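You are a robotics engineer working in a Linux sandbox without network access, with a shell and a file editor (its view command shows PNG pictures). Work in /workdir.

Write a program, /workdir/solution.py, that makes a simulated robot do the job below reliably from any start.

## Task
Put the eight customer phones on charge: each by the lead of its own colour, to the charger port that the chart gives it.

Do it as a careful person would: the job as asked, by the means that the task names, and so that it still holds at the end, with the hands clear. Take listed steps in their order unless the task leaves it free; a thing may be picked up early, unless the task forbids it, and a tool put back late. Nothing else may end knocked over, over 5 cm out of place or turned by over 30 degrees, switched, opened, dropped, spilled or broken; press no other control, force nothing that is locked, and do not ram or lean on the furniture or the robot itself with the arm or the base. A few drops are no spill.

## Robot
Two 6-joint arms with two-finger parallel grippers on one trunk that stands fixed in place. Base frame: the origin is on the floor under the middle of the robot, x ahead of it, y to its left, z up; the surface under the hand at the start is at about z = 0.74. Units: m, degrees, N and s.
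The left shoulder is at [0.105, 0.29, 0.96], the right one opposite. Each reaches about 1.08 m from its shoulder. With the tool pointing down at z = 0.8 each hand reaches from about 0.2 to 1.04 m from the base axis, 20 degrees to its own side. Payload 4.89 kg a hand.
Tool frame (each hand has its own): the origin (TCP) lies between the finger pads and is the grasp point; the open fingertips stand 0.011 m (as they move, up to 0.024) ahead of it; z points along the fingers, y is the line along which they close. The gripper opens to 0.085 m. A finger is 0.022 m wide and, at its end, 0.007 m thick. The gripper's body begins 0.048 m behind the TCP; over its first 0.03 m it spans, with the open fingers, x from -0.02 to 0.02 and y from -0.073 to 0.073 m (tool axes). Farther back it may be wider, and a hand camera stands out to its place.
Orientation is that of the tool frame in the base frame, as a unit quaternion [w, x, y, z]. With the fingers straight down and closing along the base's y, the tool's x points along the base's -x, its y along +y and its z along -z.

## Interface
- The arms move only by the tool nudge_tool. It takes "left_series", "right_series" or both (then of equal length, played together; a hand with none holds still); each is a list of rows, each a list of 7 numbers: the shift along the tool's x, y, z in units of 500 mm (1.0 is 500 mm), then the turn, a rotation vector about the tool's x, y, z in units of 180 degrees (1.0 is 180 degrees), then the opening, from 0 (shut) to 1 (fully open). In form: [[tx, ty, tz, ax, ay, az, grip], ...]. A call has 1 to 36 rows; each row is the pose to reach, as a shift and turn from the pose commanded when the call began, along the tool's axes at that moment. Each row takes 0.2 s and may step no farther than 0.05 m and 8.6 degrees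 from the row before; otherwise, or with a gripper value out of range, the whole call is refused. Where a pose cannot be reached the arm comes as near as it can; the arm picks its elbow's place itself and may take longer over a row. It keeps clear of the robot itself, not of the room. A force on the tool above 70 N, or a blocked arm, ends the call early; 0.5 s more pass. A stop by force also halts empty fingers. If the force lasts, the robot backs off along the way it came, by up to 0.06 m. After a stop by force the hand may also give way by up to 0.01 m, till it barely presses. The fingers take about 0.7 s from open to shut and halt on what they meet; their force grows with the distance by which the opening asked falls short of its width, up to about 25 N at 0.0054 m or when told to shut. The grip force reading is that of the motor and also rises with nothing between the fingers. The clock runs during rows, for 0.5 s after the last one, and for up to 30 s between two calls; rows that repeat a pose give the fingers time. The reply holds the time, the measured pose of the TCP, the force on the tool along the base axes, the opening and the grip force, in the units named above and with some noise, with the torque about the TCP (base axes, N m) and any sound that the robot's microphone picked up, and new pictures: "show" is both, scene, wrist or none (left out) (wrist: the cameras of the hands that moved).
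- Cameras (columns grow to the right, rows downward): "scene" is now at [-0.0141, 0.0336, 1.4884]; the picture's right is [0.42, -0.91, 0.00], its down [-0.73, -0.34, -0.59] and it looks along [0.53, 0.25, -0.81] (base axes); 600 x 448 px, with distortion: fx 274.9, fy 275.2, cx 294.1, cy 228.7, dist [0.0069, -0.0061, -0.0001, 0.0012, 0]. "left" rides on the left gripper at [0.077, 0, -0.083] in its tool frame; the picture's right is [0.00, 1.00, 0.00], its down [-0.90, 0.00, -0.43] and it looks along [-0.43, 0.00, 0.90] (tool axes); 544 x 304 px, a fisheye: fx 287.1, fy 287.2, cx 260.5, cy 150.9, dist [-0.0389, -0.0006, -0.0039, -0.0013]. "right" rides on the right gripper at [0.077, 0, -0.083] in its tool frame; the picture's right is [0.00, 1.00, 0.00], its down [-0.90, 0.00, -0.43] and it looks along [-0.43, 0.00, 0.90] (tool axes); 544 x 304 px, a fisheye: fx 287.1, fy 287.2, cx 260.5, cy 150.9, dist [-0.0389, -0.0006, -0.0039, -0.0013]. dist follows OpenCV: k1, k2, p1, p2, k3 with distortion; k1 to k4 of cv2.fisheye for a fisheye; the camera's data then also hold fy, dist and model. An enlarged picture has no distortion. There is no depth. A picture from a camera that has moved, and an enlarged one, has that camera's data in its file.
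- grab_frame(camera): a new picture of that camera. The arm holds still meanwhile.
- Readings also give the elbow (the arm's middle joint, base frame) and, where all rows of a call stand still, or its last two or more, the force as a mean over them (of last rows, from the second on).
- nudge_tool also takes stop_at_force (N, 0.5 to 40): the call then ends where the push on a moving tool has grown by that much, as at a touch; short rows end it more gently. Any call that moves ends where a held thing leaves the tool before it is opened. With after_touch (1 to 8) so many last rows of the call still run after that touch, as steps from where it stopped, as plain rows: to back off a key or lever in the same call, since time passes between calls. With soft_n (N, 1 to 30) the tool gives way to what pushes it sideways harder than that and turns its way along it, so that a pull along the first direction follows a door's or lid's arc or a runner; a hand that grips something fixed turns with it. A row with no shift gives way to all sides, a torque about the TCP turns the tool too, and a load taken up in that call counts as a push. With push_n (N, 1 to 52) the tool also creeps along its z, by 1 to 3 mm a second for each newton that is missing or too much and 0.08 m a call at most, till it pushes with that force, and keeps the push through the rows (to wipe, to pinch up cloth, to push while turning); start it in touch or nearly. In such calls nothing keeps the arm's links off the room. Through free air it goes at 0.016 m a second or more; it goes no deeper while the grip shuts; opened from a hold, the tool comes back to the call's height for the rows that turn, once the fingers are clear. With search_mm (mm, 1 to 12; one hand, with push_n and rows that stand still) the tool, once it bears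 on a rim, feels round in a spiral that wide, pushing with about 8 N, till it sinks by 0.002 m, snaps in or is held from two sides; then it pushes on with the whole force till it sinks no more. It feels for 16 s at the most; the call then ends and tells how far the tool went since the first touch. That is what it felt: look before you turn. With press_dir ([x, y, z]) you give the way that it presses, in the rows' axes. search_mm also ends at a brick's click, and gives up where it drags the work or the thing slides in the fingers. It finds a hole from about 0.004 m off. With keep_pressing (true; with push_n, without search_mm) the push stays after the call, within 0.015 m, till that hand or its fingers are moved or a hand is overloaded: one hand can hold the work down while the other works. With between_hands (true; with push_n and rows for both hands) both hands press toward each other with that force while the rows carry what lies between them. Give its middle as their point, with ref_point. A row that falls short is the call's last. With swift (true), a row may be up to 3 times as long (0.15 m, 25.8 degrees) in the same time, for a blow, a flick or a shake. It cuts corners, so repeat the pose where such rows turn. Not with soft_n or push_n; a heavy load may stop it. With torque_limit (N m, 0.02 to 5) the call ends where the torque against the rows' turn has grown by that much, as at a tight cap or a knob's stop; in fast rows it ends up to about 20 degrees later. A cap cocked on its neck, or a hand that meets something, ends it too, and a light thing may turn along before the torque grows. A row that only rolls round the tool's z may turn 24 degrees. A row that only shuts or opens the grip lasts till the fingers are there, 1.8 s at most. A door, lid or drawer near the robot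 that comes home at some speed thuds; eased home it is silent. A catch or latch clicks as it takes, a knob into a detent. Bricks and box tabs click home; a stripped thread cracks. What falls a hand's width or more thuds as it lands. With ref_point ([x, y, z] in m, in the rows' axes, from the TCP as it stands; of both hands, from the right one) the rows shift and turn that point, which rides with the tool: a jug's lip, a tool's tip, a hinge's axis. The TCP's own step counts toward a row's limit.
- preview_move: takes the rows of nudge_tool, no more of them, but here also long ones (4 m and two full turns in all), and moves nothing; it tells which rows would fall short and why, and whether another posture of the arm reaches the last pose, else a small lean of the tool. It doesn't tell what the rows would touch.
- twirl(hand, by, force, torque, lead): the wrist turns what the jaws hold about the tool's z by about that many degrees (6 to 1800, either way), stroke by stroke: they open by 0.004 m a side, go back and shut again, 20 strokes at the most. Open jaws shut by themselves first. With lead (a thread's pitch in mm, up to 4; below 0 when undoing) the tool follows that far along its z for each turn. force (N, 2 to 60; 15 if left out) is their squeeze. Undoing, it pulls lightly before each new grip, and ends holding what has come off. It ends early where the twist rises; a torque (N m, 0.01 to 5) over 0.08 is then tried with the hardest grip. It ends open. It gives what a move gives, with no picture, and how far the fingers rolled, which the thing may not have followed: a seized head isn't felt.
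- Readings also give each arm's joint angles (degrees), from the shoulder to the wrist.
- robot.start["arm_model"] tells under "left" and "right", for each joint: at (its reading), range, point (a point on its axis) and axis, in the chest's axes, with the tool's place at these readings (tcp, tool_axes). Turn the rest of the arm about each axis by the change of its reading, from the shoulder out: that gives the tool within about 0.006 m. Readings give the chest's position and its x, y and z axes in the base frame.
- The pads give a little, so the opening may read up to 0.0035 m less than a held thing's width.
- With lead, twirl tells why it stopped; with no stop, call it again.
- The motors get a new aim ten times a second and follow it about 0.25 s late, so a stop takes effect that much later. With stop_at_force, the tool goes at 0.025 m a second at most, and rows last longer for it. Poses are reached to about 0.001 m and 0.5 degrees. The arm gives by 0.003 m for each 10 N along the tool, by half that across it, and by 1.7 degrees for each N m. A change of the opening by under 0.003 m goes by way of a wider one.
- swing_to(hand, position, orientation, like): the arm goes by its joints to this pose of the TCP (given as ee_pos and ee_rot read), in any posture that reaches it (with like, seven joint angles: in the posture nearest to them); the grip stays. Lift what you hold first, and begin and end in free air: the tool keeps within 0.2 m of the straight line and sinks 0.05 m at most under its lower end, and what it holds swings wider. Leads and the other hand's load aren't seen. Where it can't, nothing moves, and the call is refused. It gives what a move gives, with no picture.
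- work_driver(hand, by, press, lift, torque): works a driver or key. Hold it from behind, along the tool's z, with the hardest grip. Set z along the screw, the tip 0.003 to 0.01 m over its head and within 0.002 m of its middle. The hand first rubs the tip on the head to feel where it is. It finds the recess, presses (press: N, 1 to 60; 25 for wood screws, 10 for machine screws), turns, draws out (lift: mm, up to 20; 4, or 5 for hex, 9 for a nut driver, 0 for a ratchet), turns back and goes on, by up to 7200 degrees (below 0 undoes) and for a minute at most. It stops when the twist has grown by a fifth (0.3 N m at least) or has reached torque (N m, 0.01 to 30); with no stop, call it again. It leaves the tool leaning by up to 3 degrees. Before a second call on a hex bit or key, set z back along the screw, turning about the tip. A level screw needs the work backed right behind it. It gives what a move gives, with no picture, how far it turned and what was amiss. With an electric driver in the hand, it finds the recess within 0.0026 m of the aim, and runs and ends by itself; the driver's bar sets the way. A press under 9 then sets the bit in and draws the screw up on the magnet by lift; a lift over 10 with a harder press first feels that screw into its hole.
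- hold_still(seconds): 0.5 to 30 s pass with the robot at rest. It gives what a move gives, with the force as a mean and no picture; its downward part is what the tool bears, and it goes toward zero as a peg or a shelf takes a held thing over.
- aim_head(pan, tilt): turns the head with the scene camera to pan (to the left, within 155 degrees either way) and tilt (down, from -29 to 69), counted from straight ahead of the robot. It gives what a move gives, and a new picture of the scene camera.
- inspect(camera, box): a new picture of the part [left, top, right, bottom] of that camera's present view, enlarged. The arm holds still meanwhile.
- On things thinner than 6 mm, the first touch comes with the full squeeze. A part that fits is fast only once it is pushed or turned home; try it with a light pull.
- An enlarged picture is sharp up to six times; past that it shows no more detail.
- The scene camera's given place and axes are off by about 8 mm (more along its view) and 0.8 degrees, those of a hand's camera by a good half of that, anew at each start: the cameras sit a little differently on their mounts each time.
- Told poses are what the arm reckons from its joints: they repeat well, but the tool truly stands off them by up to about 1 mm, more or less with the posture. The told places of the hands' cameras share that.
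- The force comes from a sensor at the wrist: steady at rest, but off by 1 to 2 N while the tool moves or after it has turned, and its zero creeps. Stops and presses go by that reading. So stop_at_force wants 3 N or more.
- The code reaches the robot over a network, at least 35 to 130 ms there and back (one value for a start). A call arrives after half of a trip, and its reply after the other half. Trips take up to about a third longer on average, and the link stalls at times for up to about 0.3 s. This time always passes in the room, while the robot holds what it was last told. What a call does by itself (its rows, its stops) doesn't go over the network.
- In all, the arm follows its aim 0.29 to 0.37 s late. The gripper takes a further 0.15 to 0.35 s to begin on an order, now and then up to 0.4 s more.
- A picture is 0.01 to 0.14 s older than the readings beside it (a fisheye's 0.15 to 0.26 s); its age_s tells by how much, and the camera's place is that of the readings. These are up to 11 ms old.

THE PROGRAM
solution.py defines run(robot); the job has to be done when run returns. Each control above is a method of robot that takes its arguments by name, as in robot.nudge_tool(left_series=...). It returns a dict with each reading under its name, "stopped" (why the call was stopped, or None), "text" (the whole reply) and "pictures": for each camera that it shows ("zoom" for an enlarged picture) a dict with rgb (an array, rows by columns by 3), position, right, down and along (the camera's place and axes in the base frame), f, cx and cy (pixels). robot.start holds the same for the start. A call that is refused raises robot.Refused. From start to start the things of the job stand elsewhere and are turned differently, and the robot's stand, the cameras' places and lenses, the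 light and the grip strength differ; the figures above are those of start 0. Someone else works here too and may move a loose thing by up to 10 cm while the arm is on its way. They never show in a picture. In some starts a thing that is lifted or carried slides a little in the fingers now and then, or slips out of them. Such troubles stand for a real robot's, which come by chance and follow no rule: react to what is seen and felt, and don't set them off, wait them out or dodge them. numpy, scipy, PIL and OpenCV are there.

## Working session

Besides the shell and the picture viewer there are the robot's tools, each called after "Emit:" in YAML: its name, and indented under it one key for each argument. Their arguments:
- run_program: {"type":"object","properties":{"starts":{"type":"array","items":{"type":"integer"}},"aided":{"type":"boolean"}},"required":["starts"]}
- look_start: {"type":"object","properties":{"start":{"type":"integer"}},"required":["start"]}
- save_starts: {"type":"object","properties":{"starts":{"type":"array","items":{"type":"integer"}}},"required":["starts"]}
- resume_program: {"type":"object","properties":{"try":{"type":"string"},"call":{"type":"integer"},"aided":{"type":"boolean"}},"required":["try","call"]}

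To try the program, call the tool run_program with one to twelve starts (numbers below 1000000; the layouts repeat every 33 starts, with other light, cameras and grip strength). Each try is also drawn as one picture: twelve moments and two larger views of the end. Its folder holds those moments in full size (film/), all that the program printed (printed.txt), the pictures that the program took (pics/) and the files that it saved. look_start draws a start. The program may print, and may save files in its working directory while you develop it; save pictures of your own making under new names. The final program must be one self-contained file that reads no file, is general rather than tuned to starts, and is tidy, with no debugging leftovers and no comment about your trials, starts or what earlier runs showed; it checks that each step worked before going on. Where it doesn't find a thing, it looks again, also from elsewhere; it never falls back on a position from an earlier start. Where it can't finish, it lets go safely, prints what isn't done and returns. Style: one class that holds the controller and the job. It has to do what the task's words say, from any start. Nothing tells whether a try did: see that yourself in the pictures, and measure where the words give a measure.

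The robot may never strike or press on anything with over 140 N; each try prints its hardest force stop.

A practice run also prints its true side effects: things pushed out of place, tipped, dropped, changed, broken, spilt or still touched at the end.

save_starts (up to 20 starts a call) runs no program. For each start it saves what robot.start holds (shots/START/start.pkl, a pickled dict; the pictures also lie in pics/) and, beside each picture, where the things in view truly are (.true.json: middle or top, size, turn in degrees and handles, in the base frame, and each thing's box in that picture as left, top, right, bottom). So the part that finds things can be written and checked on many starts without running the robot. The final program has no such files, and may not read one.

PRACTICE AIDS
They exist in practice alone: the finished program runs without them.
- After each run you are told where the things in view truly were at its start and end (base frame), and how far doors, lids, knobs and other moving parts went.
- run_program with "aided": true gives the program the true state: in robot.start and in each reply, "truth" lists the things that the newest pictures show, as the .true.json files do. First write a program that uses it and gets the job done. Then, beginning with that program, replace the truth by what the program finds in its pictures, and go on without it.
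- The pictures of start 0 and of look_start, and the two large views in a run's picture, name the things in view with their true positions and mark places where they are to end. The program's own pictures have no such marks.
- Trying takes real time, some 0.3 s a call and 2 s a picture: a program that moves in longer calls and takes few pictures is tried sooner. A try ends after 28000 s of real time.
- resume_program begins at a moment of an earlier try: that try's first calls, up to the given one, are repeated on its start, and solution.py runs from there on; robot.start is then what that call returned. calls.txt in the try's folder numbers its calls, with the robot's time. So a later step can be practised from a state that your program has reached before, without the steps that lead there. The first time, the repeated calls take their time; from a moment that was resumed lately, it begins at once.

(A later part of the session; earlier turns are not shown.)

View /workdir/tmp/a.png

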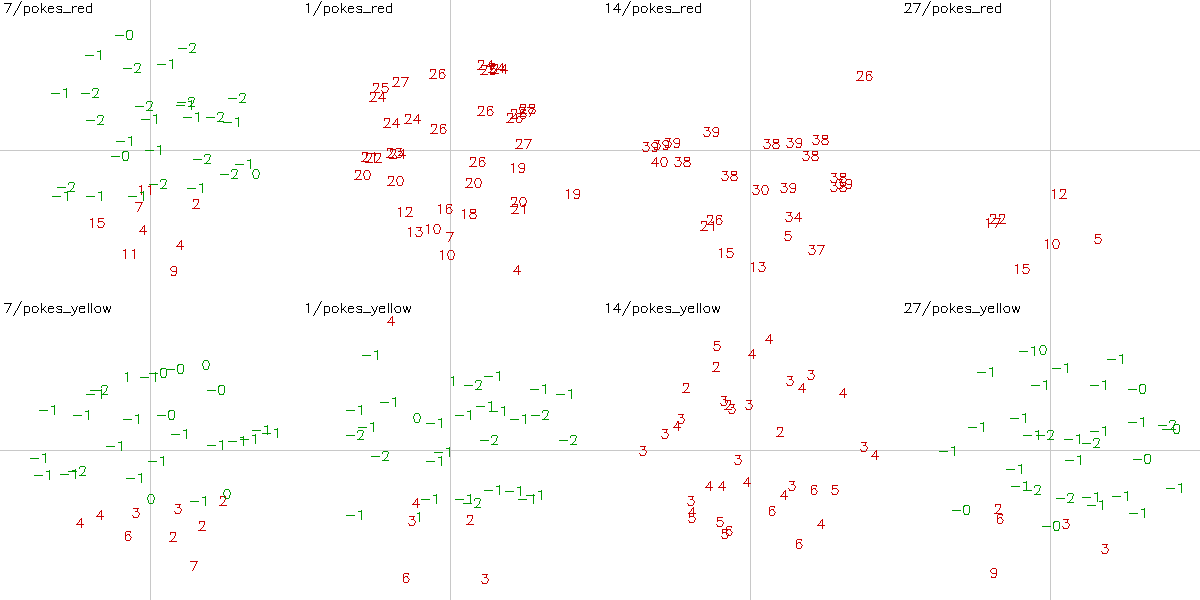

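```bash
cd /workdir && wc -l src/*.py && cat src/a_geom.py src/b_vis.py
```

```text
  247 src/a_geom.py
  160 src/b_vis.py
  259 src/c_plug.py
   94 src/d_grip.py
  774 src/e_main.py
   71 src/z_dev.py
 1605 total
"""Puts eight phones on charge, each by its own lead, to the port that the chart names."""
from contextlib import suppress
from itertools import product
from types import SimpleNamespace as Record

import cv2
import numpy as np
from scipy import ndimage
from scipy.optimize import least_squares, linear_sum_assignment
from scipy.spatial import cKDTree
from scipy.spatial.transform import Rotation

HANDS = ("left", "right")
UP = np.array([0.0, 0.0, 1.0])
MM = 0.001

# The charging station in its own frame: the origin is on the desk under the middle of the
# row of ports, x runs toward the rack, y to the left. Boxes are (x0, x1, y0, y1, z0, z1).
DESK_HEIGHT = 0.74
PORTS = np.array([[0.0, 0.105 - 0.030 * i, 0.062] for i in range(8)])
LAMPS = PORTS + [0.017, 0.0, -0.0004]
SLOTS = np.array([[0.110, 0.119 - 0.034 * i, 0.0] for i in range(8)])
CHARGER = (-0.026, 0.026, -0.128, 0.128, 0.0, 0.062)
RACK = (0.063, 0.157, -0.146, 0.146, 0.0, 0.050)
DESK = (-0.36, 0.47, -1.2, 0.388, -0.1, 0.0)
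ICONS = np.array([[0.396 - 0.023 * i, y, 0.250 - 0.051 * i]
                  for y in (0.083, -0.119) for i in range(4)])
WALLS = [(-2.0, 2.0, 0.388, 2.0, -1.0, 2.0), (0.46, 2.0, -2.0, 2.0, -1.0, 2.0)]
CHART = [(0.284 + 0.45 * low, 0.47, -0.217, 0.217, low, high)
         for low, high in ((0.058, 0.09), (0.09, 0.13), (0.13, 0.2), (0.2, 0.4))]
FURNITURE = [
    CHARGER, RACK, *CHART,
    (-0.012, 0.012, -0.144, 0.144, 0.0, 0.008),  # the charger's lugs
    (0.307, 0.47, 0.162, 0.178, 0.0, 0.06),      # the chart's feet
    (0.307, 0.47, -0.178, -0.162, 0.0, 0.06),
    (-0.08, 0.47, -0.56, -0.42, 0.0, 0.11),      # someone else's work
    (-0.08, 0.47, -1.2, -0.55, 0.0, 0.36)]
SEARCH_SPOTS = np.array([[x, y, 0.0] for x, y in (
    (0.19, 0.21), (-0.09, 0.21), (-0.19, 0.0), (-0.08, -0.24), (0.19, -0.23), (0.25, 0.0),
    (-0.26, 0.24), (-0.26, -0.27))])

# Plugs in their own frame: the origin is the middle of the body's front face, x runs toward
# the metal tip, y along the wide side. The tip's sections are (x, width, thickness, rounding);
# the fingers stay behind the front face by the setback.
PLUGS = {
    "usb": Record(
        length=24 * MM, width=17 * MM, thick=9 * MM, round=3 * MM, setback=3 * MM,
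        tip=MM * np.array([(0, 12, 4.5, 0.1), (7, 12, 4.5, 0.1), (8.95, 10.7, 2.6, 0.1)])),
    "flat": Record(
        length=22 * MM, width=13 * MM, thick=7.8 * MM, round=2.55 * MM, setback=1.8 * MM,
        tip=MM * np.array([(0, 8.3, 2.6, 1), (6.35, 8.3, 2.6, 1), (6.65, 7.7, 2, 0.7)])),
    "barrel": Record(
        length=22 * MM, width=10 * MM, thick=10 * MM, round=3.6 * MM, setback=1.8 * MM,
        tip=MM * np.array([(0, 5.5, 5.5, 2.75), (8.5, 5.5, 5.5, 2.75), (9, 4.5, 4.5, 2.25)])),
}
SLEEVE = Record(length=9 * MM, wide=3.43 * MM, narrow=2.42 * MM)
CABLE = Record(length=22 * MM, width=3.6 * MM, thick=3.6 * MM, round=1.8 * MM, setback=0.0)

# For each colour: its look beside WOOD, its phone's plug, height and half width.
WOOD = (160, 122, 86)
COLOURS = {
    "red": Record(rgb=(205, 58, 52), plug="flat", height=0.1405, half=0.036),
    "blue": Record(rgb=(58, 100, 195), plug="flat", height=0.1445, half=0.036),
    "yellow": Record(rgb=(215, 180, 48), plug="barrel", height=0.1225, half=0.026),
    "green": Record(rgb=(55, 145, 72), plug="flat", height=0.1405, half=0.036),
    "white": Record(rgb=(225, 222, 220), plug="flat", height=0.1445, half=0.036),
    "orange": Record(rgb=(222, 118, 52), plug="barrel", height=0.1225, half=0.026),
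    "purple": Record(rgb=(125, 70, 172), plug="flat", height=0.1405, half=0.036),
    "pink": Record(rgb=(232, 145, 180), plug="flat", height=0.1445, half=0.036),
}
GLOSS_AND_SHADE = {"orange": ((212, 138, 91), (230, 156, 108), (185, 84, 18)),
                   "yellow": ((222, 204, 112), (235, 222, 140), (130, 88, 10))}

# The right arm; the left one is its mirror image.
ARM_BASE = np.array([0.06, -0.42, 0.96])
UPPER_ARM, FOREARM, WRIST_SIDE, WRIST_AHEAD, TOOL_LENGTH = 0.425, 0.392, 0.134, 0.1, 0.2421
JOINT_LOW = np.radians([-165, -90, 9, -60, 18, -171])
JOINT_HIGH = np.radians([165, 108, 158, 268, 162, 171])
MIRROR = np.diag([1.0, -1.0, 1.0])
FINGERS_DOWN = np.diag([-1.0, 1.0, -1.0])
FULL_OPENING = 0.085
FINGER_TIP, FINGER_HALF, FINGER_THICK = 0.0232, 0.011, 0.0075
SLOPES = (30, 35, 42, 50, 58, 65, 72, 79, 85, 90, 96, 102, 108, 113, 118, 125, 135)
HAND_CAMERA = np.array([0.077, 0.0, -0.083])
HAND_CAMERA_AXES = np.array([[0.0, -0.903, -0.4297], [1.0, 0.0, 0.0], [0.0, -0.4297, 0.903]])
TRUNK = [(-0.3, 0.15, -0.5, 0.5, 0.0, 0.81), (-0.3, 0.09, -0.1, 0.1, 0.0, 1.6)]
PARKED = {"left": (0.38, 0.38, 1.38), "right": (0.42, -0.36, 1.2)}


# ---------------------------------------------------------------- geometry and kinematics

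def unit(v):
    return v / np.linalg.norm(v, axis=-1, keepdims=True)


def spin(axis, angle):
    """Rotation matrices about a coordinate axis, by angles in radians."""
    angle = np.asarray(angle, float)
    i, j = (axis + 1) % 3, (axis + 2) % 3
    rot = np.zeros(angle.shape + (3, 3))
    rot[..., axis, axis] = 1
    rot[..., i, i] = rot[..., j, j] = np.cos(angle)
    rot[..., j, i] = np.sin(angle)
    rot[..., i, j] = -np.sin(angle)
    return rot


def turned(yaw=0.0, pitch=0.0, roll=0.0):
    return spin(2, np.radians(yaw)) @ spin(1, np.radians(pitch)) @ spin(0, np.radians(roll))


def pose(place=(0, 0, 0), rot=np.eye(3)):
    place, rot = np.asarray(place, float), np.asarray(rot, float)
    frame = np.zeros(np.broadcast_shapes(place.shape[:-1], rot.shape[:-2]) + (4, 4))
    frame[..., :3, :3], frame[..., :3, 3], frame[..., 3, 3] = rot, place, 1
    return frame


def twist(six):
    """The pose given by a shift and a rotation vector."""
    six = np.asarray(six, float)
    return pose(six[..., :3], Rotation.from_rotvec(six[..., 3:]).as_matrix())


def shifted(frame, by):
    return pose(by) @ frame


def into(frame, points):
    """Outer points in the frame's own coordinates."""
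    return (np.asarray(points) - frame[:3, 3]) @ frame[:3, :3]


def out_of(frame, points):
    return np.asarray(points) @ frame[:3, :3].T + frame[:3, 3]


def carried(frames, points):
    """The same points in each of many frames."""
    return points @ np.swapaxes(frames[..., :3, :3], -1, -2) + frames[..., None, :3, 3]


def apart(a, b):
    """The distance and the angle (degrees) between two poses."""
    turn = Rotation.from_matrix(a[:3, :3].T @ b[:3, :3]).magnitude()
    return np.linalg.norm(a[:3, 3] - b[:3, 3]), np.degrees(turn)


def forward(hand, joints):
    q1, q2, q3, q4, q5, q6 = np.moveaxis(joints, -1, 0)
    nod = q2 + q3 - q4
    wrist = np.stack([
        UPPER_ARM * np.sin(q2) + FOREARM * np.sin(q2 + q3) + WRIST_AHEAD * np.cos(nod),
        np.full_like(q1, WRIST_SIDE),
        UPPER_ARM * np.cos(q2) + FOREARM * np.cos(q2 + q3) - WRIST_AHEAD * np.sin(nod)], -1)
    rot = spin(2, q1) @ spin(1, nod) @ spin(0, np.pi / 2 - q5) @ FINGERS_DOWN @ spin(2, q6)
    place = ARM_BASE + (spin(2, q1) @ wrist[..., None])[..., 0] + TOOL_LENGTH * rot[..., 2]
    return pose(place @ MIRROR, MIRROR @ rot @ MIRROR) if hand == "left" else pose(place, rot)


def inverse(hand, frames):
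    """Joint angles for tool poses, elbow up and wrist unflipped; NaN where out of reach."""
    place, rot = frames[..., :3, 3], frames[..., :3, :3]
    if hand == "left":
        place, rot = place @ MIRROR, MIRROR @ rot @ MIRROR
    x, y, z = np.moveaxis(place - TOOL_LENGTH * rot[..., 2] - ARM_BASE, -1, 0)
    with np.errstate(invalid="ignore"):
        q1 = np.arctan2(y, x) - np.arcsin(WRIST_SIDE / np.hypot(x, y))
        rot = spin(2, -q1) @ rot
        lean, nod = np.arcsin(rot[..., 1, 2]), np.arctan2(-rot[..., 0, 2], -rot[..., 2, 2])
        roll = FINGERS_DOWN @ spin(0, -lean) @ spin(1, -nod) @ rot
        out = np.sqrt(x * x + y * y - WRIST_SIDE ** 2) - WRIST_AHEAD * np.cos(nod)
        up = z + WRIST_AHEAD * np.sin(nod)
        q3 = np.arccos((out ** 2 + up ** 2 - UPPER_ARM ** 2 - FOREARM ** 2)
                       / (2 * UPPER_ARM * FOREARM))
        q2 = (np.arctan2(out, up)
              - np.arctan2(FOREARM * np.sin(q3), UPPER_ARM + FOREARM * np.cos(q3)))
    return np.stack([q1, q2, q3, q2 + q3 - nod, np.pi / 2 - lean,
                     np.arctan2(roll[..., 1, 0], roll[..., 0, 0])], -1)


def tool_balls(opening):
    """Balls (x, y, z, radius) that cover the gripper and its camera; 12 for the pads first."""
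    half = opening / 2
    balls = [(x, side * (half + 0.0035), z, 0.0045)
             for x, side, z in product((-0.007, 0.007), (-1, 1), (0.0185, 0.004, -0.010))]
    for side in (-1, 1):
        balls += [(0, side * (half + 0.017), -0.026, 0.016),
                  (0, side * (0.040 + half / 3), -0.048, 0.019),
                  (0, side * (0.045 + half / 4), -0.068, 0.020), (0, side * 0.020, -0.060, 0.021),
                  (0, side * 0.022, -0.088, 0.028)]
    balls += [(0, 0, z, 0.041) for z in (-0.108, -0.135, -0.165, -0.195, -0.225)]
    balls += [(0, 0, -0.255, 0.050), (0.083, 0, -0.094, 0.020), (0.055, 0, -0.108, 0.012),
              (-0.042, 0, -0.085, 0.021), (-0.042, 0, -0.100, 0.021)]
    return np.array(balls)


def arm_balls(hand, joints):
    """Balls that cover the arm's links: 8 for the wrist first. Gives centres and radii."""
    q1, q2, q3, q4 = np.moveaxis(joints[..., :4], -1, 0)
    base = spin(2, q1)
    side = base[..., 1]
    upper, fore, ahead = ((base @ spin(1, q))[..., 2]
                          for q in (q2, q2 + q3, q2 + q3 - q4 + np.pi / 2))
    elbow = UPPER_ARM * upper + 0.007 * side
    wrist = elbow + FOREARM * fore
    balls = [(wrist + s * side, 0.044) for s in (-0.018, 0.02, 0.055, 0.09)]
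    balls += [(wrist + 0.127 * side + s * ahead, 0.044) for s in (-0.018, 0.02, 0.05, 0.08)]
    balls += [(elbow + s * fore, 0.044) for s in np.linspace(0.06, 0.35, 7)]
    balls += [(elbow + s * side, 0.062) for s in (0.015, 0.08, 0.145)]
    balls += [(0.138 * side + s * upper, 0.062) for s in np.linspace(0, 0.36, 6)]
    balls += [(0.07 * side, 0.065)] + [(0 * side - s * UP, 0.075) for s in (0, 0.07, 0.14)]
    centres = np.stack([centre for centre, _ in balls], -2) + ARM_BASE
    return centres @ MIRROR if hand == "left" else centres, np.array([r for _, r in balls])


def box_distance(points, boxes):
    """The distance from each point to the nearest of the boxes, negative inside."""
    x, y, z = np.moveaxis(np.asarray(points, np.float32), -1, 0).copy()
    nearest = np.ones_like(x)
    for x0, x1, y0, y1, z0, z1 in np.asarray(boxes, np.float32):
        gaps = np.maximum(x0 - x, x - x1), np.maximum(y0 - y, y - y1), np.maximum(z0 - z, z - z1)
        outside = np.sqrt(sum(np.maximum(gap, 0) ** 2 for gap in gaps))
        nearest = np.minimum(nearest, outside + np.minimum(np.maximum.reduce(gaps), 0))
    return nearest


def ball_distance(centres, radii, others, other_radii):
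    """The least gap between two sets of balls."""
    square = ((centres ** 2).sum(-1)[..., None] + (others ** 2).sum(-1)[..., None, :]
              - 2 * centres @ np.swapaxes(others, -1, -2))
    return (np.sqrt(abs(square)) - radii[:, None] - other_radii).min((-1, -2))


def box_at(point, half_x, half_y, below, above):
    x, y, z = point
    return x - half_x, x + half_x, y - half_y, y + half_y, z - below, z + above


def box_corners(box):
    return np.array(list(product(box[0:2], box[2:4], box[4:6])))


def grid(*axes):
    return np.stack(np.meshgrid(*axes, indexing="ij"), -1).reshape(-1, len(axes))


# ---------------------------------------------------------------- pictures

def project(view, points):
    local = into(view.frame, points)
    return view.centre + view.f * local[..., :2] / np.maximum(local[..., 2:], 0.005)


def on_level(view, pixels, height):
    """Where the rays through these pixels meet a level plane."""
    flat = (np.asarray(pixels, float) - view.centre) / view.f
    rays = np.concatenate([flat, np.ones_like(flat[..., :1])], -1) @ view.frame[:3, :3].T
    return view.frame[:3, 3] + rays * (height - view.frame[2, 3]) / np.minimum(rays[..., 2:], -0.01)


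def pixels_per_mm(view, point):
    return view.f * MM / max(into(view.frame, point)[2], 0.03)


def sample(image, pixels, outside=0.0):
    """The image's values at pixel positions of any shape."""
    flat = np.asarray(pixels, np.float32).reshape(-1, 2)
    padded = np.resize(flat, (-(-len(flat) // 512), 512, 2))
    values = cv2.remap(image, padded, None, cv2.INTER_LINEAR, borderValue=(outside,) * 4)
    return values.reshape(-1, *image.shape[2:])[:len(flat)].reshape(
        np.shape(pixels)[:-1] + image.shape[2:])


def in_picture(view, pixels, margin=2):
    size = np.array(view.rgb.shape[1::-1])
    return ((pixels > margin) & (pixels < size - 1 - margin)).all(-1)


def tint(rgb):
    """Logarithmic colour: red against green, blue against green, and brightness."""
    log = np.log(np.asarray(rgb, np.float32) + 8)
    return np.stack([log[..., 0] - log[..., 1], log[..., 2] - log[..., 1], log.mean(-1)], -1)


def find_station(view):
    """The station's rough pose: a grey box on bare wood with a row of gaudy phones behind."""
    colours = tint(cv2.GaussianBlur(view.rgb, (0, 0), 1.0))
    desk = project(view, grid(np.linspace(0.4, 0.6, 20), np.linspace(-0.3, 0.5, 40), [DESK_HEIGHT]))
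    off = colours - np.median(sample(colours, desk[in_picture(view, desk)]), 0)
    unlike_wood = np.linalg.norm(off[..., :2], axis=-1)
    unlike_grey = np.linalg.norm(off[..., :2] + tint(WOOD)[:2], axis=-1)
    along = np.linspace(-0.12, 0.12, 25)
    features = (
        (np.clip(-off[..., 2] / 0.6, 0, 1), grid([-0.026], along, [0.008, 0.025, 0.055])),
        (np.clip((unlike_wood - unlike_grey) / 0.2, 0, 1), grid([-0.015, 0.015], along, [0.062])),
        (np.clip(np.minimum(unlike_wood, unlike_grey) / 0.4, 0, 1),
         grid([0.078, 0.11], along, [0.12, 0.14])),
        (np.clip(1 - unlike_wood / 0.3, 0, 1), grid([-0.045, -0.06], along, [0.0])),
        (np.clip(1 - unlike_wood / 0.3, 0, 1), grid([-0.026], [-0.15, 0.145], [0.02, 0.04, 0.06])))
    places = grid(np.arange(0.35, 0.9, 0.005), np.arange(-0.2, 0.55, 0.005), [DESK_HEIGHT])
    best, found = 0.0, None
    for yaw in range(-12, 13, 3):
        score = sum(sample(image.astype(np.float32),
                           project(view, places[:, None] + points @ turned(yaw).T)).mean(1)
                    for image, points in features) / len(features)
        if score.max() > best:
            best, found = score.max(), pose(places[score.argmax()], turned(yaw))
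    return found, best


def lens_pixel(lens, ray):
    """The pixel of a camera's plain picture that looks along a ray in the camera's axes."""
    side = np.hypot(*ray[:2]) + 1e-9
    radius = side / ray[2]
    if "fisheye" in lens.get("model", ""):
        angle = np.arctan2(side, ray[2])
        radius = angle * np.polyval([*lens["dist"][::-1], 1], angle ** 2)
    return np.array([lens["cx"], lens["cy"]]) + lens["f"] * radius * ray[:2] / side


def view_of(picture):
    told = pose(picture["position"], np.array([picture[k] for k in ("right", "down", "along")]).T)
    return Record(rgb=np.asarray(picture["rgb"], np.float32), f=picture["f"], told=told, frame=told,
                  centre=np.array([picture["cx"], picture["cy"]]), pads=None)


def name_colours(view, points, slack):
    """Which of the eight colours is at each of eight points, and the worst mismatch."""
    wanted = tint([colour.rgb for colour in COLOURS.values()])
    tints = tint(cv2.GaussianBlur(view.rgb, (0, 0), 1.0))
    steps = np.linspace(-slack, slack, 21) / MM * pixels_per_mm(view, points.mean(0))
    answers = []
    for seen in sample(tints, project(view, points) + grid(steps, steps)[:, None]):
        unlike = np.linalg.norm(
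            ((seen - seen.mean(0))[:, None] - (wanted - wanted.mean(0))) * [1, 1, 0.5], axis=-1)
        pairs = linear_sum_assignment(unlike ** 2)
        answers.append((unlike[pairs].max(), [list(COLOURS)[k] for k in pairs[1]]))
    return min(answers)[::-1]


def hidden_pixels(view, solids):
    """Where these solids, given by their corners, hide the desk, or where the desk has ended."""
    hidden = np.zeros(view.rgb.shape[:2], np.uint8)
    for corners in solids:
        if into(view.frame, corners)[:, 2].max() > 0.02:
            cv2.fillConvexPoly(hidden, cv2.convexHull(project(view, corners).astype(np.int32)), 1)
    spots = on_level(view, np.dstack(np.indices(hidden.shape)[::-1]), 0.0)
    return (cv2.dilate(hidden, np.ones((5, 5))) > 0) | (box_distance(spots, [DESK]) > MM)


def find_lamps(view, height):
    """The pixels of all small bright green dots."""
    size = view.f * 0.0028 / np.linalg.norm(
        on_level(view, np.array(view.rgb.shape[1::-1]) / 2, height) - view.frame[:3, 3])
    reach = int(max(5, size * 1.2))
    smooth = cv2.GaussianBlur(view.rgb, (0, 0), reach / 5)
    green = smooth[..., 1] - (smooth[..., 0] + smooth[..., 2]) / 2
    kernel = np.ones((2 * reach + 1,) * 2, np.uint8)
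    dots = cv2.morphologyEx(green, cv2.MORPH_TOPHAT, kernel)
    found = []
    for row, col in zip(*np.nonzero((dots == cv2.dilate(dots, kernel)) & (dots > 12) & (green > 8))):
        patch = dots[max(row - reach, 0):row + reach + 1, max(col - reach, 0):col + reach + 1]
        if patch.shape != kernel.shape:
            continue
        patch = np.clip(patch - 0.4 * dots[row, col], 0, None)
        if not (patch[[0, -1]].any() or patch[:, [0, -1]].any()):
            found.append(np.array(ndimage.center_of_mass(patch))[::-1] + [col - reach, row - reach])
    return np.array(found).reshape(-1, 2)


def match_lamp_row(view, pixels, rough):
    """The station's pose from a picture that shows all eight lamps, or None."""
    points = on_level(view, pixels, rough[2, 3] + LAMPS[0, 2])
    for first, last in product(points, points):
        row = first - last
        if abs(np.linalg.norm(row) - 0.21) < 0.012 and unit(row) @ rough[:3, 1] > 0.9:
            if cKDTree(points).query(np.linspace(first, last, 8))[0].max() < 0.003:
                rot = spin(2, np.arctan2(-row[0], row[1]))
                return pose((first + last) / 2 - rot @ LAMPS.mean(0), rot)
    return None


def match_lamps(view, pixels, station):
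    """The lamps that lie near the found dots, and these dots."""
    gap, nearest = cKDTree(LAMPS).query(
        into(station, on_level(view, pixels, station[2, 3] + LAMPS[0, 2])))
    return LAMPS[nearest[gap < 0.012]], pixels[gap < 0.012]


def adjust(sightings, station):
    """The station's pose and the camera's offset on its mount that best explain the lamps."""
    def solution(x):
        return station @ pose(x[:3] * MM, turned(x[3])), twist(x[4:] * np.repeat([0.003, 0.005], 3))

    def misses(x):
        place, mount = solution(x)
        return np.concatenate([0.1 * x[4:]] + [
            (project(Record(f=view.f, centre=view.centre, frame=view.told @ mount),
                     out_of(place, lamps)) - pixels).ravel()
            / pixels_per_mm(view, out_of(station, lamps.mean(0)))
            for view, lamps, pixels in sightings])

    fit = least_squares(misses, np.zeros(10), loss="soft_l1", f_scale=0.3)
    return *solution(fit.x), np.median(abs(fit.fun[6:]))
```

```bash
cd /workdir && cat src/c_plug.py
```

```text
def colour_table():
    """Sample tints, taken against the wood, with their labels: 0 for the background."""
    def light(rgb):
        return (np.array(rgb, float) / 255) ** 2.2

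    wood, rows = light(WOOD), []
    for shade in (0.08, 0.15, 0.3, 0.5, 0.7, 1.0, 1.4):
        grain = [(160, 112, 76), (138, 100, 76)] if shade <= 1 else []
        rows += [(0, shade * (light(rgb) + sheen)) for sheen in (0, 0.06)
                 for rgb in (WOOD, (160, 124, 78), *grain)]
    rows += [(0, light(np.array(cast) * grey)) for grey in (8, 20, 35, 55, 80, 105)
             for cast in ((1, 1, 1), (0.92, 1, 1.15), (1.15, 1, 0.88))]
    for label, (name, colour) in enumerate(COLOURS.items(), 1):
        fringe, *shares = (0.08, 0.3, 0.6, 1) if name == "white" else (0.25, 0.7, 1)
        rows += [(0, shade * (fringe * light(colour.rgb) + (1 - fringe) * wood)) for shade in (0.6, 1)]
        rows += [(label, shade * (share * light(colour.rgb) + (1 - share) * wood + sheen))
                 for shade, share, sheen in product((0.35, 0.5, 0.7, 1, 1.4), shares, (0, 0.05))]
        rows += [(label, light(rgb)) for rgb in GLOSS_AND_SHADE.get(name, ())]
    tints = tint(255 * np.array([value for _, value in rows]) ** (1 / 2.2)) - tint(WOOD)
    cells = grid(*[np.arange(-TINT_CELLS, TINT_CELLS) + 0.5] * 3) * TINT_STEP
    nearest = cKDTree(tints * [1, 1, 0.5]).query(cells * [1, 1, 0.5])[1]
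    return np.array([label for label, _ in rows], np.uint8)[nearest].reshape((2 * TINT_CELLS,) * 3)


TINT_CELLS, TINT_STEP = 40, np.array([0.04, 0.04, 0.06])


def label_colours(view, table, wood):
    """For each pixel the number of its lead colour, from 1, or 0."""
    overexposed = np.float32(view.rgb > 250)
    tints = tint(cv2.GaussianBlur(view.rgb + 15 * overexposed, (0, 0), 0.8))
    for reach in (0.3, 0.2, 0.15):
        like = np.linalg.norm(tints[..., :2] - wood[:2], axis=-1) < reach
        like &= tints[..., 2] > np.percentile(tints[..., 2], 75) - 0.7
        if like.mean() < 0.02:
            return np.zeros(like.shape, np.uint8)
        wood = np.median(tints[like], 0)
    small = cv2.resize(np.dstack([(tints - wood) * like[..., None], like]).astype(np.float32),
                       (32, 32), interpolation=cv2.INTER_AREA)
    small = cv2.GaussianBlur(small, (0, 0), 2.5)
    tints -= wood + cv2.resize(small[..., :3] / (small[..., 3:] + 0.01), like.shape[::-1])
    cells = np.clip(np.floor(tints / TINT_STEP) + TINT_CELLS, 0, 2 * TINT_CELLS - 1).astype(int)
    return cv2.medianBlur(table[cells[..., 0], cells[..., 1], cells[..., 2]], 3)


def colour_mask(view, label, point):
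    """1 where the picture shows that colour, with soft edges at the scale of the point."""
    per_mm = pixels_per_mm(view, point)
    kernel = cv2.getStructuringElement(cv2.MORPH_ELLIPSE, (2 * round(1.2 * per_mm) + 1,) * 2)
    mask = cv2.morphologyEx((view.labels == label).astype(np.uint8), cv2.MORPH_CLOSE, kernel)
    mask = np.where(view.hidden, 0.4, mask * (view.labels > 0))
    return cv2.GaussianBlur(mask.astype(np.float32), (0, 0), 0.6 * per_mm)


def ring(x, width, thick, corner):
    """Points round a rounded rectangle that stands across the plug at x."""
    angle = np.radians(np.arange(0, 360, 90)[:, None] + np.linspace(0.01, 89.99, 7)).ravel()
    cos, sin = np.cos(angle), np.sin(angle)
    return np.stack([np.full_like(cos, x), np.sign(cos) * (width / 2 - corner) + corner * cos,
                     np.sign(sin) * (thick / 2 - corner) + corner * sin], -1)


def plug_parts(shape):
    """The corner points of the body, the sleeve, the first bit of cable and the metal tip."""
    def rod(*stations):
        return np.vstack([ring(x, 2 * r, 2 * r, r) for x, r in stations])

    bevel, end = 0.5 * MM, -shape.length - SLEEVE.length
    body = np.vstack([ring(x, shape.width - 2 * cut, shape.thick - 2 * cut, shape.round - cut)
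                      for x, cut in ((0, bevel), (-bevel, 0),
                                     (bevel - shape.length, 0), (-shape.length, bevel))])
    return (body, rod((-shape.length, SLEEVE.wide), (end, SLEEVE.narrow)),
            rod((end + MM, CABLE.width), (end - 8 * MM, CABLE.width)),
            np.vstack([ring(*section) for section in shape.tip]))


def about_middle(frames, shape, six):
    """Plug poses shifted along their own axes and turned about the middle of the body."""
    return frames @ pose([-shape.length / 2, 0, 0]) @ twist(six) @ pose([shape.length / 2, 0, 0])


def plug_outline(view, shape, frame):
    """Points of the plug (own frame) on its outline, and outward normals in pixels.

    The shiny tip counts only where the view is of a held plug, whose flanks the pads hide.
    """
    parts = plug_parts(shape)
    pixels = [project(view, out_of(frame, part)).astype(np.float32) for part in parts]
    hulls = [cv2.convexHull(part, returnPoints=False)[:, 0] for part in pixels]
    eye = into(frame, view.frame[:3, 3])
    per_mm = pixels_per_mm(view, frame[:3, 3])
    hiding = [(0, (1, 2, 3) if eye[0] > 0 else (1, 2)), (1, (0, 2)), (3, (0,))]
    points, normals = [], []
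    for own, others in hiding if view.pads else hiding[:2]:
        loop = np.append(hulls[own], hulls[own][0])
        sides = np.diff(pixels[own][loop], axis=0)
        run = np.append(0, np.cumsum(np.linalg.norm(sides, axis=1)))
        marks = np.arange(0.01, run[-1], 0.7 * per_mm)
        spots = np.stack([np.interp(marks, run, c) for c in parts[own][loop].T], -1)
        free = np.array([all(cv2.pointPolygonTest(pixels[k][hulls[k]], tuple(p), True) < -0.4 * per_mm
                             for k in others) for p in project(view, out_of(frame, spots))])
        if view.pads and own == 0:
            free &= abs(into(view.pads.tool, out_of(frame, spots))[:, 1]) < view.pads.gap / 2 - 1.2 * MM
        points.append(spots[free])
        normals.append(unit(sides[np.searchsorted(run, marks[free]) - 1][:, ::-1] * [1, -1]))
    return np.vstack(points), np.vstack(normals)


def plug_likeness(views, masks, shape, frames):
    """How well plug poses match the masks of its colour: 1 at best."""
    score, place, axis = 0.0, frames[:, :3, 3], frames[:, :3, 0]
    for view, mask in zip(views, masks):
        rim = max(1.1, 2.2 / pixels_per_mm(view, place[0])) * MM
        sight = unit(place - view.frame[:3, 3])
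        across = unit(np.cross(axis, sight))

        def reach(way):
            return (abs((way * frames[:, :3, 1]).sum(1)) * (shape.width / 2 - shape.round)
                    + abs((way * frames[:, :3, 2]).sum(1)) * (shape.thick / 2 - shape.round)
                    + shape.round)

        half, slant = reach(across), np.minimum(abs((axis * sight).sum(1)), 0.9)
        end = (reach(np.cross(axis, across)) * slant + rim) / np.sqrt(1 - slant ** 2)
        rear, zero = -shape.length, 0 * half
        stations = np.linspace(-MM, rear + MM, 5)
        inner = [(x + zero, s * (half - MM)) for x in stations for s in (-1, -0.5, 0.5, 1)]
        inner += [(rear - x * MM + zero, zero) for x in (3, 5, 7, 9, 11)]
        outer = [(x + zero, s * (half + rim)) for x in stations for s in (-1, 1)]
        outer += [(end + shape.pale * shape.tip[-1, 0], s * half) for s in (-0.6, -0.2, 0.2, 0.6)]
        outer += [(end + MM, s * (half - 0.5 * MM)) for s in (-1, 1)]
        outer += [(rear - end - x * MM, s * (SLEEVE.wide + rim) + zero)
                  for x in (0, 1.5, 4) for s in (-1, 1)]
        for sign, spots in ((1, inner), (-1, outer)):
            points = np.array([place + x[:, None] * axis + y[:, None] * across for x, y in spots])
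            score = score + sign * sample(mask, project(view, points)).mean(0)
    return score / len(views)


def search_plug(views, masks, shape, guess, spread, random):
    """The best matching pose near a guess; spread is along and about the plug's own axes."""
    best, body = guess[None], plug_parts(shape)[0][::3]
    for scale in (1.0, 0.7, 0.5, 0.35, 0.25, 0.17, 0.1, 0.05):
        tries = np.vstack([best, about_middle(best[random.integers(len(best), size=1200)], shape,
                                              random.normal(size=(1200, 6)) * spread * scale)])
        lowest = carried(tries, body)[..., 2].min(1)
        score = (plug_likeness(views, masks, shape, tries) - 0.25 * tries[:, 2, 0] ** 2
                 - np.maximum(-30 * (lowest + MM), np.minimum(4 * abs(lowest), 0.06)))
        best = tries[np.argsort(-score)[:25]]
    return best[0], score.max()


def spot_plugs(view, label, shape, random):
    """The likeliest poses of such a plug on the desk, each with its likeness."""
    middle = on_level(view, np.array(view.labels.shape[::-1]) / 2, 0.0)
    mask, per_mm = colour_mask(view, label, middle), pixels_per_mm(view, middle)
    depth = cv2.distanceTransform((mask > 0.5).astype(np.uint8), cv2.DIST_L2, 5) / per_mm
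    pixels = np.argwhere((depth > 3) & (depth > cv2.dilate(depth, np.ones((5, 5))) - 0.7))[:, ::-1]
    if not len(pixels):
        return []
    places = on_level(view, random.permutation(pixels)[:300], 5 * MM)
    rots = turned(np.arange(0, 360, 15)[:, None], 0, np.array([0, 90])).reshape(-1, 3, 3)
    frames = (pose(places[:, None], rots) @ pose([shape.length / 2, 0, 0])).reshape(-1, 4, 4)
    score, found = plug_likeness([view], [mask], shape, frames), []
    while len(found) < 3 and score.max() > 0.4:
        plug, likeness = search_plug([view], [mask], shape, frames[score.argmax()],
                                     np.array([2 * MM, MM, MM, 0.1, 0.07, 0.07]), random)
        yaw, _, roll = Rotation.from_matrix(plug[:3, :3]).as_euler("ZYX", degrees=True)
        middle = on_level(view, project(view, out_of(plug, [-shape.length / 2, 0, 0])), 5 * MM)
        found.append((likeness, pose(middle, turned(yaw, 0, 90 * round(roll / 90)))
                      @ pose([shape.length / 2, 0, 0])))
        for spot in (places[score.argmax() // len(rots)], middle):
            score[np.repeat(np.linalg.norm(places - spot, axis=1), len(rots)) < 0.016] = 0
    return found


def trace_lead(view, label):
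    """The places on the desk that the largest patch of this colour covers; none if it is small."""
    mask = cv2.morphologyEx((view.labels == label).astype(np.uint8), cv2.MORPH_OPEN, np.ones((2, 2)))
    patches = cv2.connectedComponents(cv2.dilate(mask, np.ones((15, 15))))[1] * mask
    largest = 1 + np.bincount(patches.ravel(), minlength=2)[1:].argmax()
    places = on_level(view, np.argwhere(patches == largest)[:, ::-1], CABLE.round)
    if len(places) and len(places) > 200 * pixels_per_mm(view, places[0]) ** 2:
        return places
    return places[:0]


def straight_stretches(places, random):
    """Poses, as of plugs, of straight bits of bare cable among the places that a lead covers."""
    tree, found = cKDTree(places), []
    for place in random.permutation(places)[:40]:
        near = places[tree.query_ball_point(place, 0.014)]
        _, spread, axes = np.linalg.svd((near - near.mean(0)) / np.sqrt(len(near)), False)
        if spread[0] > 7 * MM and spread[1] < 1.6 * MM:
            yaw = np.degrees(np.arctan2(axes[0, 1], axes[0, 0]))
            found.append(pose(near.mean(0), turned(yaw)) @ pose([CABLE.length / 2, 0, 0]))
    return found


def edge_offsets(view, pixels, normals, reach):
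    """For each outline point, how far out the nearest strong edge lies and how strong it is."""
    steps = np.arange(-reach - 2, reach + 2.1, 0.5)
    along = normals[:, ::-1] * [1, -1]
    lines = pixels[:, None] + steps[:, None] * normals[:, None]
    profile = sum(sample(view.rgb, lines + s * along[:, None]) for s in (-1.5, 0, 1.5)) / 3
    slope = ndimage.gaussian_filter1d(profile, 1.8, axis=1, order=1)
    grey = slope.mean(-1, keepdims=True)
    strength = np.linalg.norm(grey + 2 * (slope - grey), axis=-1)
    peaks = (strength[:, 1:-1] >= strength[:, :-2]) & (strength[:, 1:-1] > strength[:, 2:])
    pick = 1 + (peaks * np.sqrt(strength[:, 1:-1]) * np.exp(-(steps[1:-1] / reach) ** 2)).argmax(1)
    before, at, after = (strength[np.arange(len(pick)), pick + k] for k in (-1, 0, 1))
    fine = np.clip((after - before) / np.maximum(2 * at - before - after, 1e-6) / 2, -1, 1)
    return steps[pick] + 0.5 * fine, at * peaks.any(1)


def fit_plug(views, shape, guess, spread, reaches=(1.5, 0.9, 0.5, 0.35)):
    """Draws the plug's outline onto the edges. Gives the pose and the share that lies on one."""
    def placed(six):
        return about_middle(guess, shape, six[:6] * spread)

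    def misses(unknowns):
        frame, slack = placed(unknowns), 0.12 * unknowns[6:].reshape(-1, 2)
        return np.concatenate([
            (((project(view, out_of(frame, points)) - edge) / per_mm + shift) * normals).sum(1)
            for view, shift, (points, edge, normals, per_mm) in zip(views, slack, seen)])

    eye = np.eye(6 + 2 * len(views))
    unknowns = 0 * eye[0]
    for reach in reaches:
        seen, weights, frame = [], [], placed(unknowns)
        for view in views:
            points, normals = plug_outline(view, shape, frame)
            pixels = project(view, out_of(frame, points))
            per_mm = pixels_per_mm(view, frame[:3, 3])
            offset, strength = edge_offsets(view, pixels, normals, max(reach * per_mm, 2.0))
            seen.append((points, pixels + offset[:, None] * normals, normals, per_mm))
            weights.append(np.minimum(strength / 4, 1) * in_picture(view, pixels, reach * per_mm + 3))
        weights = np.concatenate(weights)
        for _ in range(4):
            miss = misses(unknowns)
            slopes = np.stack([misses(unknowns + 0.01 * e) - miss for e in eye], 1) / 0.01
            trust = slopes.T * weights / (1 + (miss / (0.2 * reach)) ** 2) / 0.15 ** 2
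            unknowns = unknowns - np.linalg.solve(trust @ slopes + eye, trust @ miss + unknowns)
    return placed(unknowns), np.mean(np.exp(-(misses(unknowns) / 0.2) ** 2) * (weights > 0.3))


def measure_plug(views, label, shape, guess, random):
    """The pose of a plug that lies near the guess, and the share of its outline that is seen."""
    masks = [colour_mask(view, label, guess[:3, 3]) for view in views]
    spread = np.array([5 * MM, 5 * MM, 5 * MM, 0.5, 0.2, 0.25])
    rough, likeness = max(
        (search_plug(views, masks, shape, about_middle(guess, shape, [0, 0, 0, 0, 0, turn]),
                     spread * wider, random) for turn, wider in ((0, 1), (0, 2.5), (np.pi, 1.5))),
        key=lambda found: found[1])
    if likeness < 0.5:
        return rough, 0.0
    return max((fit_plug(views, shape, rough @ pose(rot=turned(roll=roll)), spread)
                for roll in (0, -25, 25, -50, 50, 90)), key=lambda found: found[1])
```

```bash
cd /workdir && cat src/d_grip.py
```

```text
# ---------------------------------------------------------------- grips

def finger_reach(opening):
    """How far the fingertips stand ahead of the TCP; they swing on links."""
    return FINGER_TIP - 0.057 + np.sqrt(0.057 ** 2 - (opening / 2 - 0.007) ** 2)


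def finger_corners(opening):
    reach = opening / 2 + FINGER_THICK
    return grid([-FINGER_HALF, FINGER_HALF], [-reach, reach], [FINGER_TIP])


def breadth(shape, roll):
    """How broad a plug's body is when rolled by so many degrees."""
    sin, cos = abs(np.sin(np.radians(roll))), abs(np.cos(np.radians(roll)))
    return shape.width * cos + shape.thick * sin - 2 * shape.round * np.minimum(sin, cos)


def skew_of(held):
    """The plug's roll between the pads: 0 where they pinch its narrow sides."""
    return np.degrees(np.arctan2(-held[1, 2], held[1, 1]))


def steady_skew(shape, skew):
    """The nearest roll at which the pads lie on two flats of the body rather than on corners."""
    if shape.width == shape.thick:
        return skew
    off = (skew - np.array([0, 43, -43, 90]) + 90) % 180 - 90
    return skew - min(off - np.clip(off, [-11, -7, -7, -11], [11, 7, 7, 11]), key=abs)


def squeezed(shape, held, width):
    """The hold, with the plug rolled as little as it takes to fit pads this far apart."""
    rolls = np.arange(-40, 41)
    misfit = abs(breadth(shape, skew_of(held) + rolls) + 0.15 * MM - width) / (0.3 * MM)
    roll = rolls[(misfit ** 2 + abs(rolls) / 8).argmin()] * (shape.width > shape.thick)
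    return held @ pose(rot=turned(roll=roll))


def grips_of(shape, plug, swivel):
    """Ways to pinch a lying plug's body from its sides, as deeply as the desk allows.

    The slope is the tool's angle to the plug. A swivelled tool stands askew over the plug,
    which the closing fingers then turn.
    """
    roll = np.degrees(np.arctan2(plug[2, 1], plug[2, 2]))
    steady, grips = steady_skew(shape, roll), []
    for skew, slope, side in product({roll} if swivel else {roll, steady}, SLOPES, (1, -1)):
        level = plug @ pose(rot=turned(roll=-skew))
        width, depth = breadth(shape, skew), breadth(shape, skew + 90)
        rot = turned(pitch=90 + slope) @ turned(180 if side > 0 else 0)
        sin, cos = np.sin(np.radians(slope)), abs(np.cos(np.radians(slope)))
        setback = shape.setback + np.clip(slope - 90, 0, 25) / 5 * MM
        end = [-setback - FINGER_HALF * sin, 0, FINGER_HALF * cos - depth / 2 - 2 * MM]
        own = pose(end - FINGER_TIP * rot[:, 2], rot)
        lift = max(0.6 * MM - out_of(level @ own, finger_corners(width + 0.008))[:, 2].min(), 0)
        tool, middle = level @ shifted(own, lift * UP), out_of(plug, [-shape.length / 2, 0, 0])
        grips.append(Record(
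            tool=pose(middle, turned(swivel)) @ shifted(tool, -middle),
            held=np.linalg.inv(tool) @ plug, slope=slope, side=side, skew=skew, swivel=swivel,
            width=width + 0.026 * abs(np.sin(np.radians(swivel))),
            flaw=max(lift / MM - 2.6, 0) + abs(skew - steady) / 4 + abs(swivel) / 10))
    return grips


def hovering(tool):
    """The pose from which a grip is looked over and approached."""
    return shifted(tool, 0.018 * UP) @ pose([0, 0, -0.032])


def backed_off(tool):
    """The pose in which the open fingers are clear of a seated plug."""
    return tool @ pose([0, 0, -0.04])


def tightness(room):
    """The cost of a pose that eats into the safety margin."""
    return np.where(room < -2 * MM, np.inf, np.maximum(1 - room / MM, 0))


def finger_gap(views, grip):
    """The share of the fingers' way that other things cover, and the gap a side that is best."""
    bare = [((view.labels == 0) & ~view.hidden).astype(np.float32) for view in views]
    options = []
    for gap in (7 * MM, 4 * MM, 2.2 * MM):
        across = grip.width / 2 + np.arange(1.6 * MM, gap + FINGER_THICK + MM, MM)
        spots = out_of(grip.tool, grid(np.linspace(-FINGER_HALF, FINGER_HALF, 12),
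                                       [*across, *-across], FINGER_TIP - np.arange(4) * 2 * MM))
        spots = spots[spots[:, 2] < spots[:, 2].min() + 4 * MM] * [1, 1, 0] + 2 * MM * UP
        free = [sample(image, project(view, spots)) for view, image in zip(views, bare)]
        options.append((np.mean(np.max(free or [1], 0) < 0.5), gap))
    return min(options, key=lambda option: option[0] - option[1])
```

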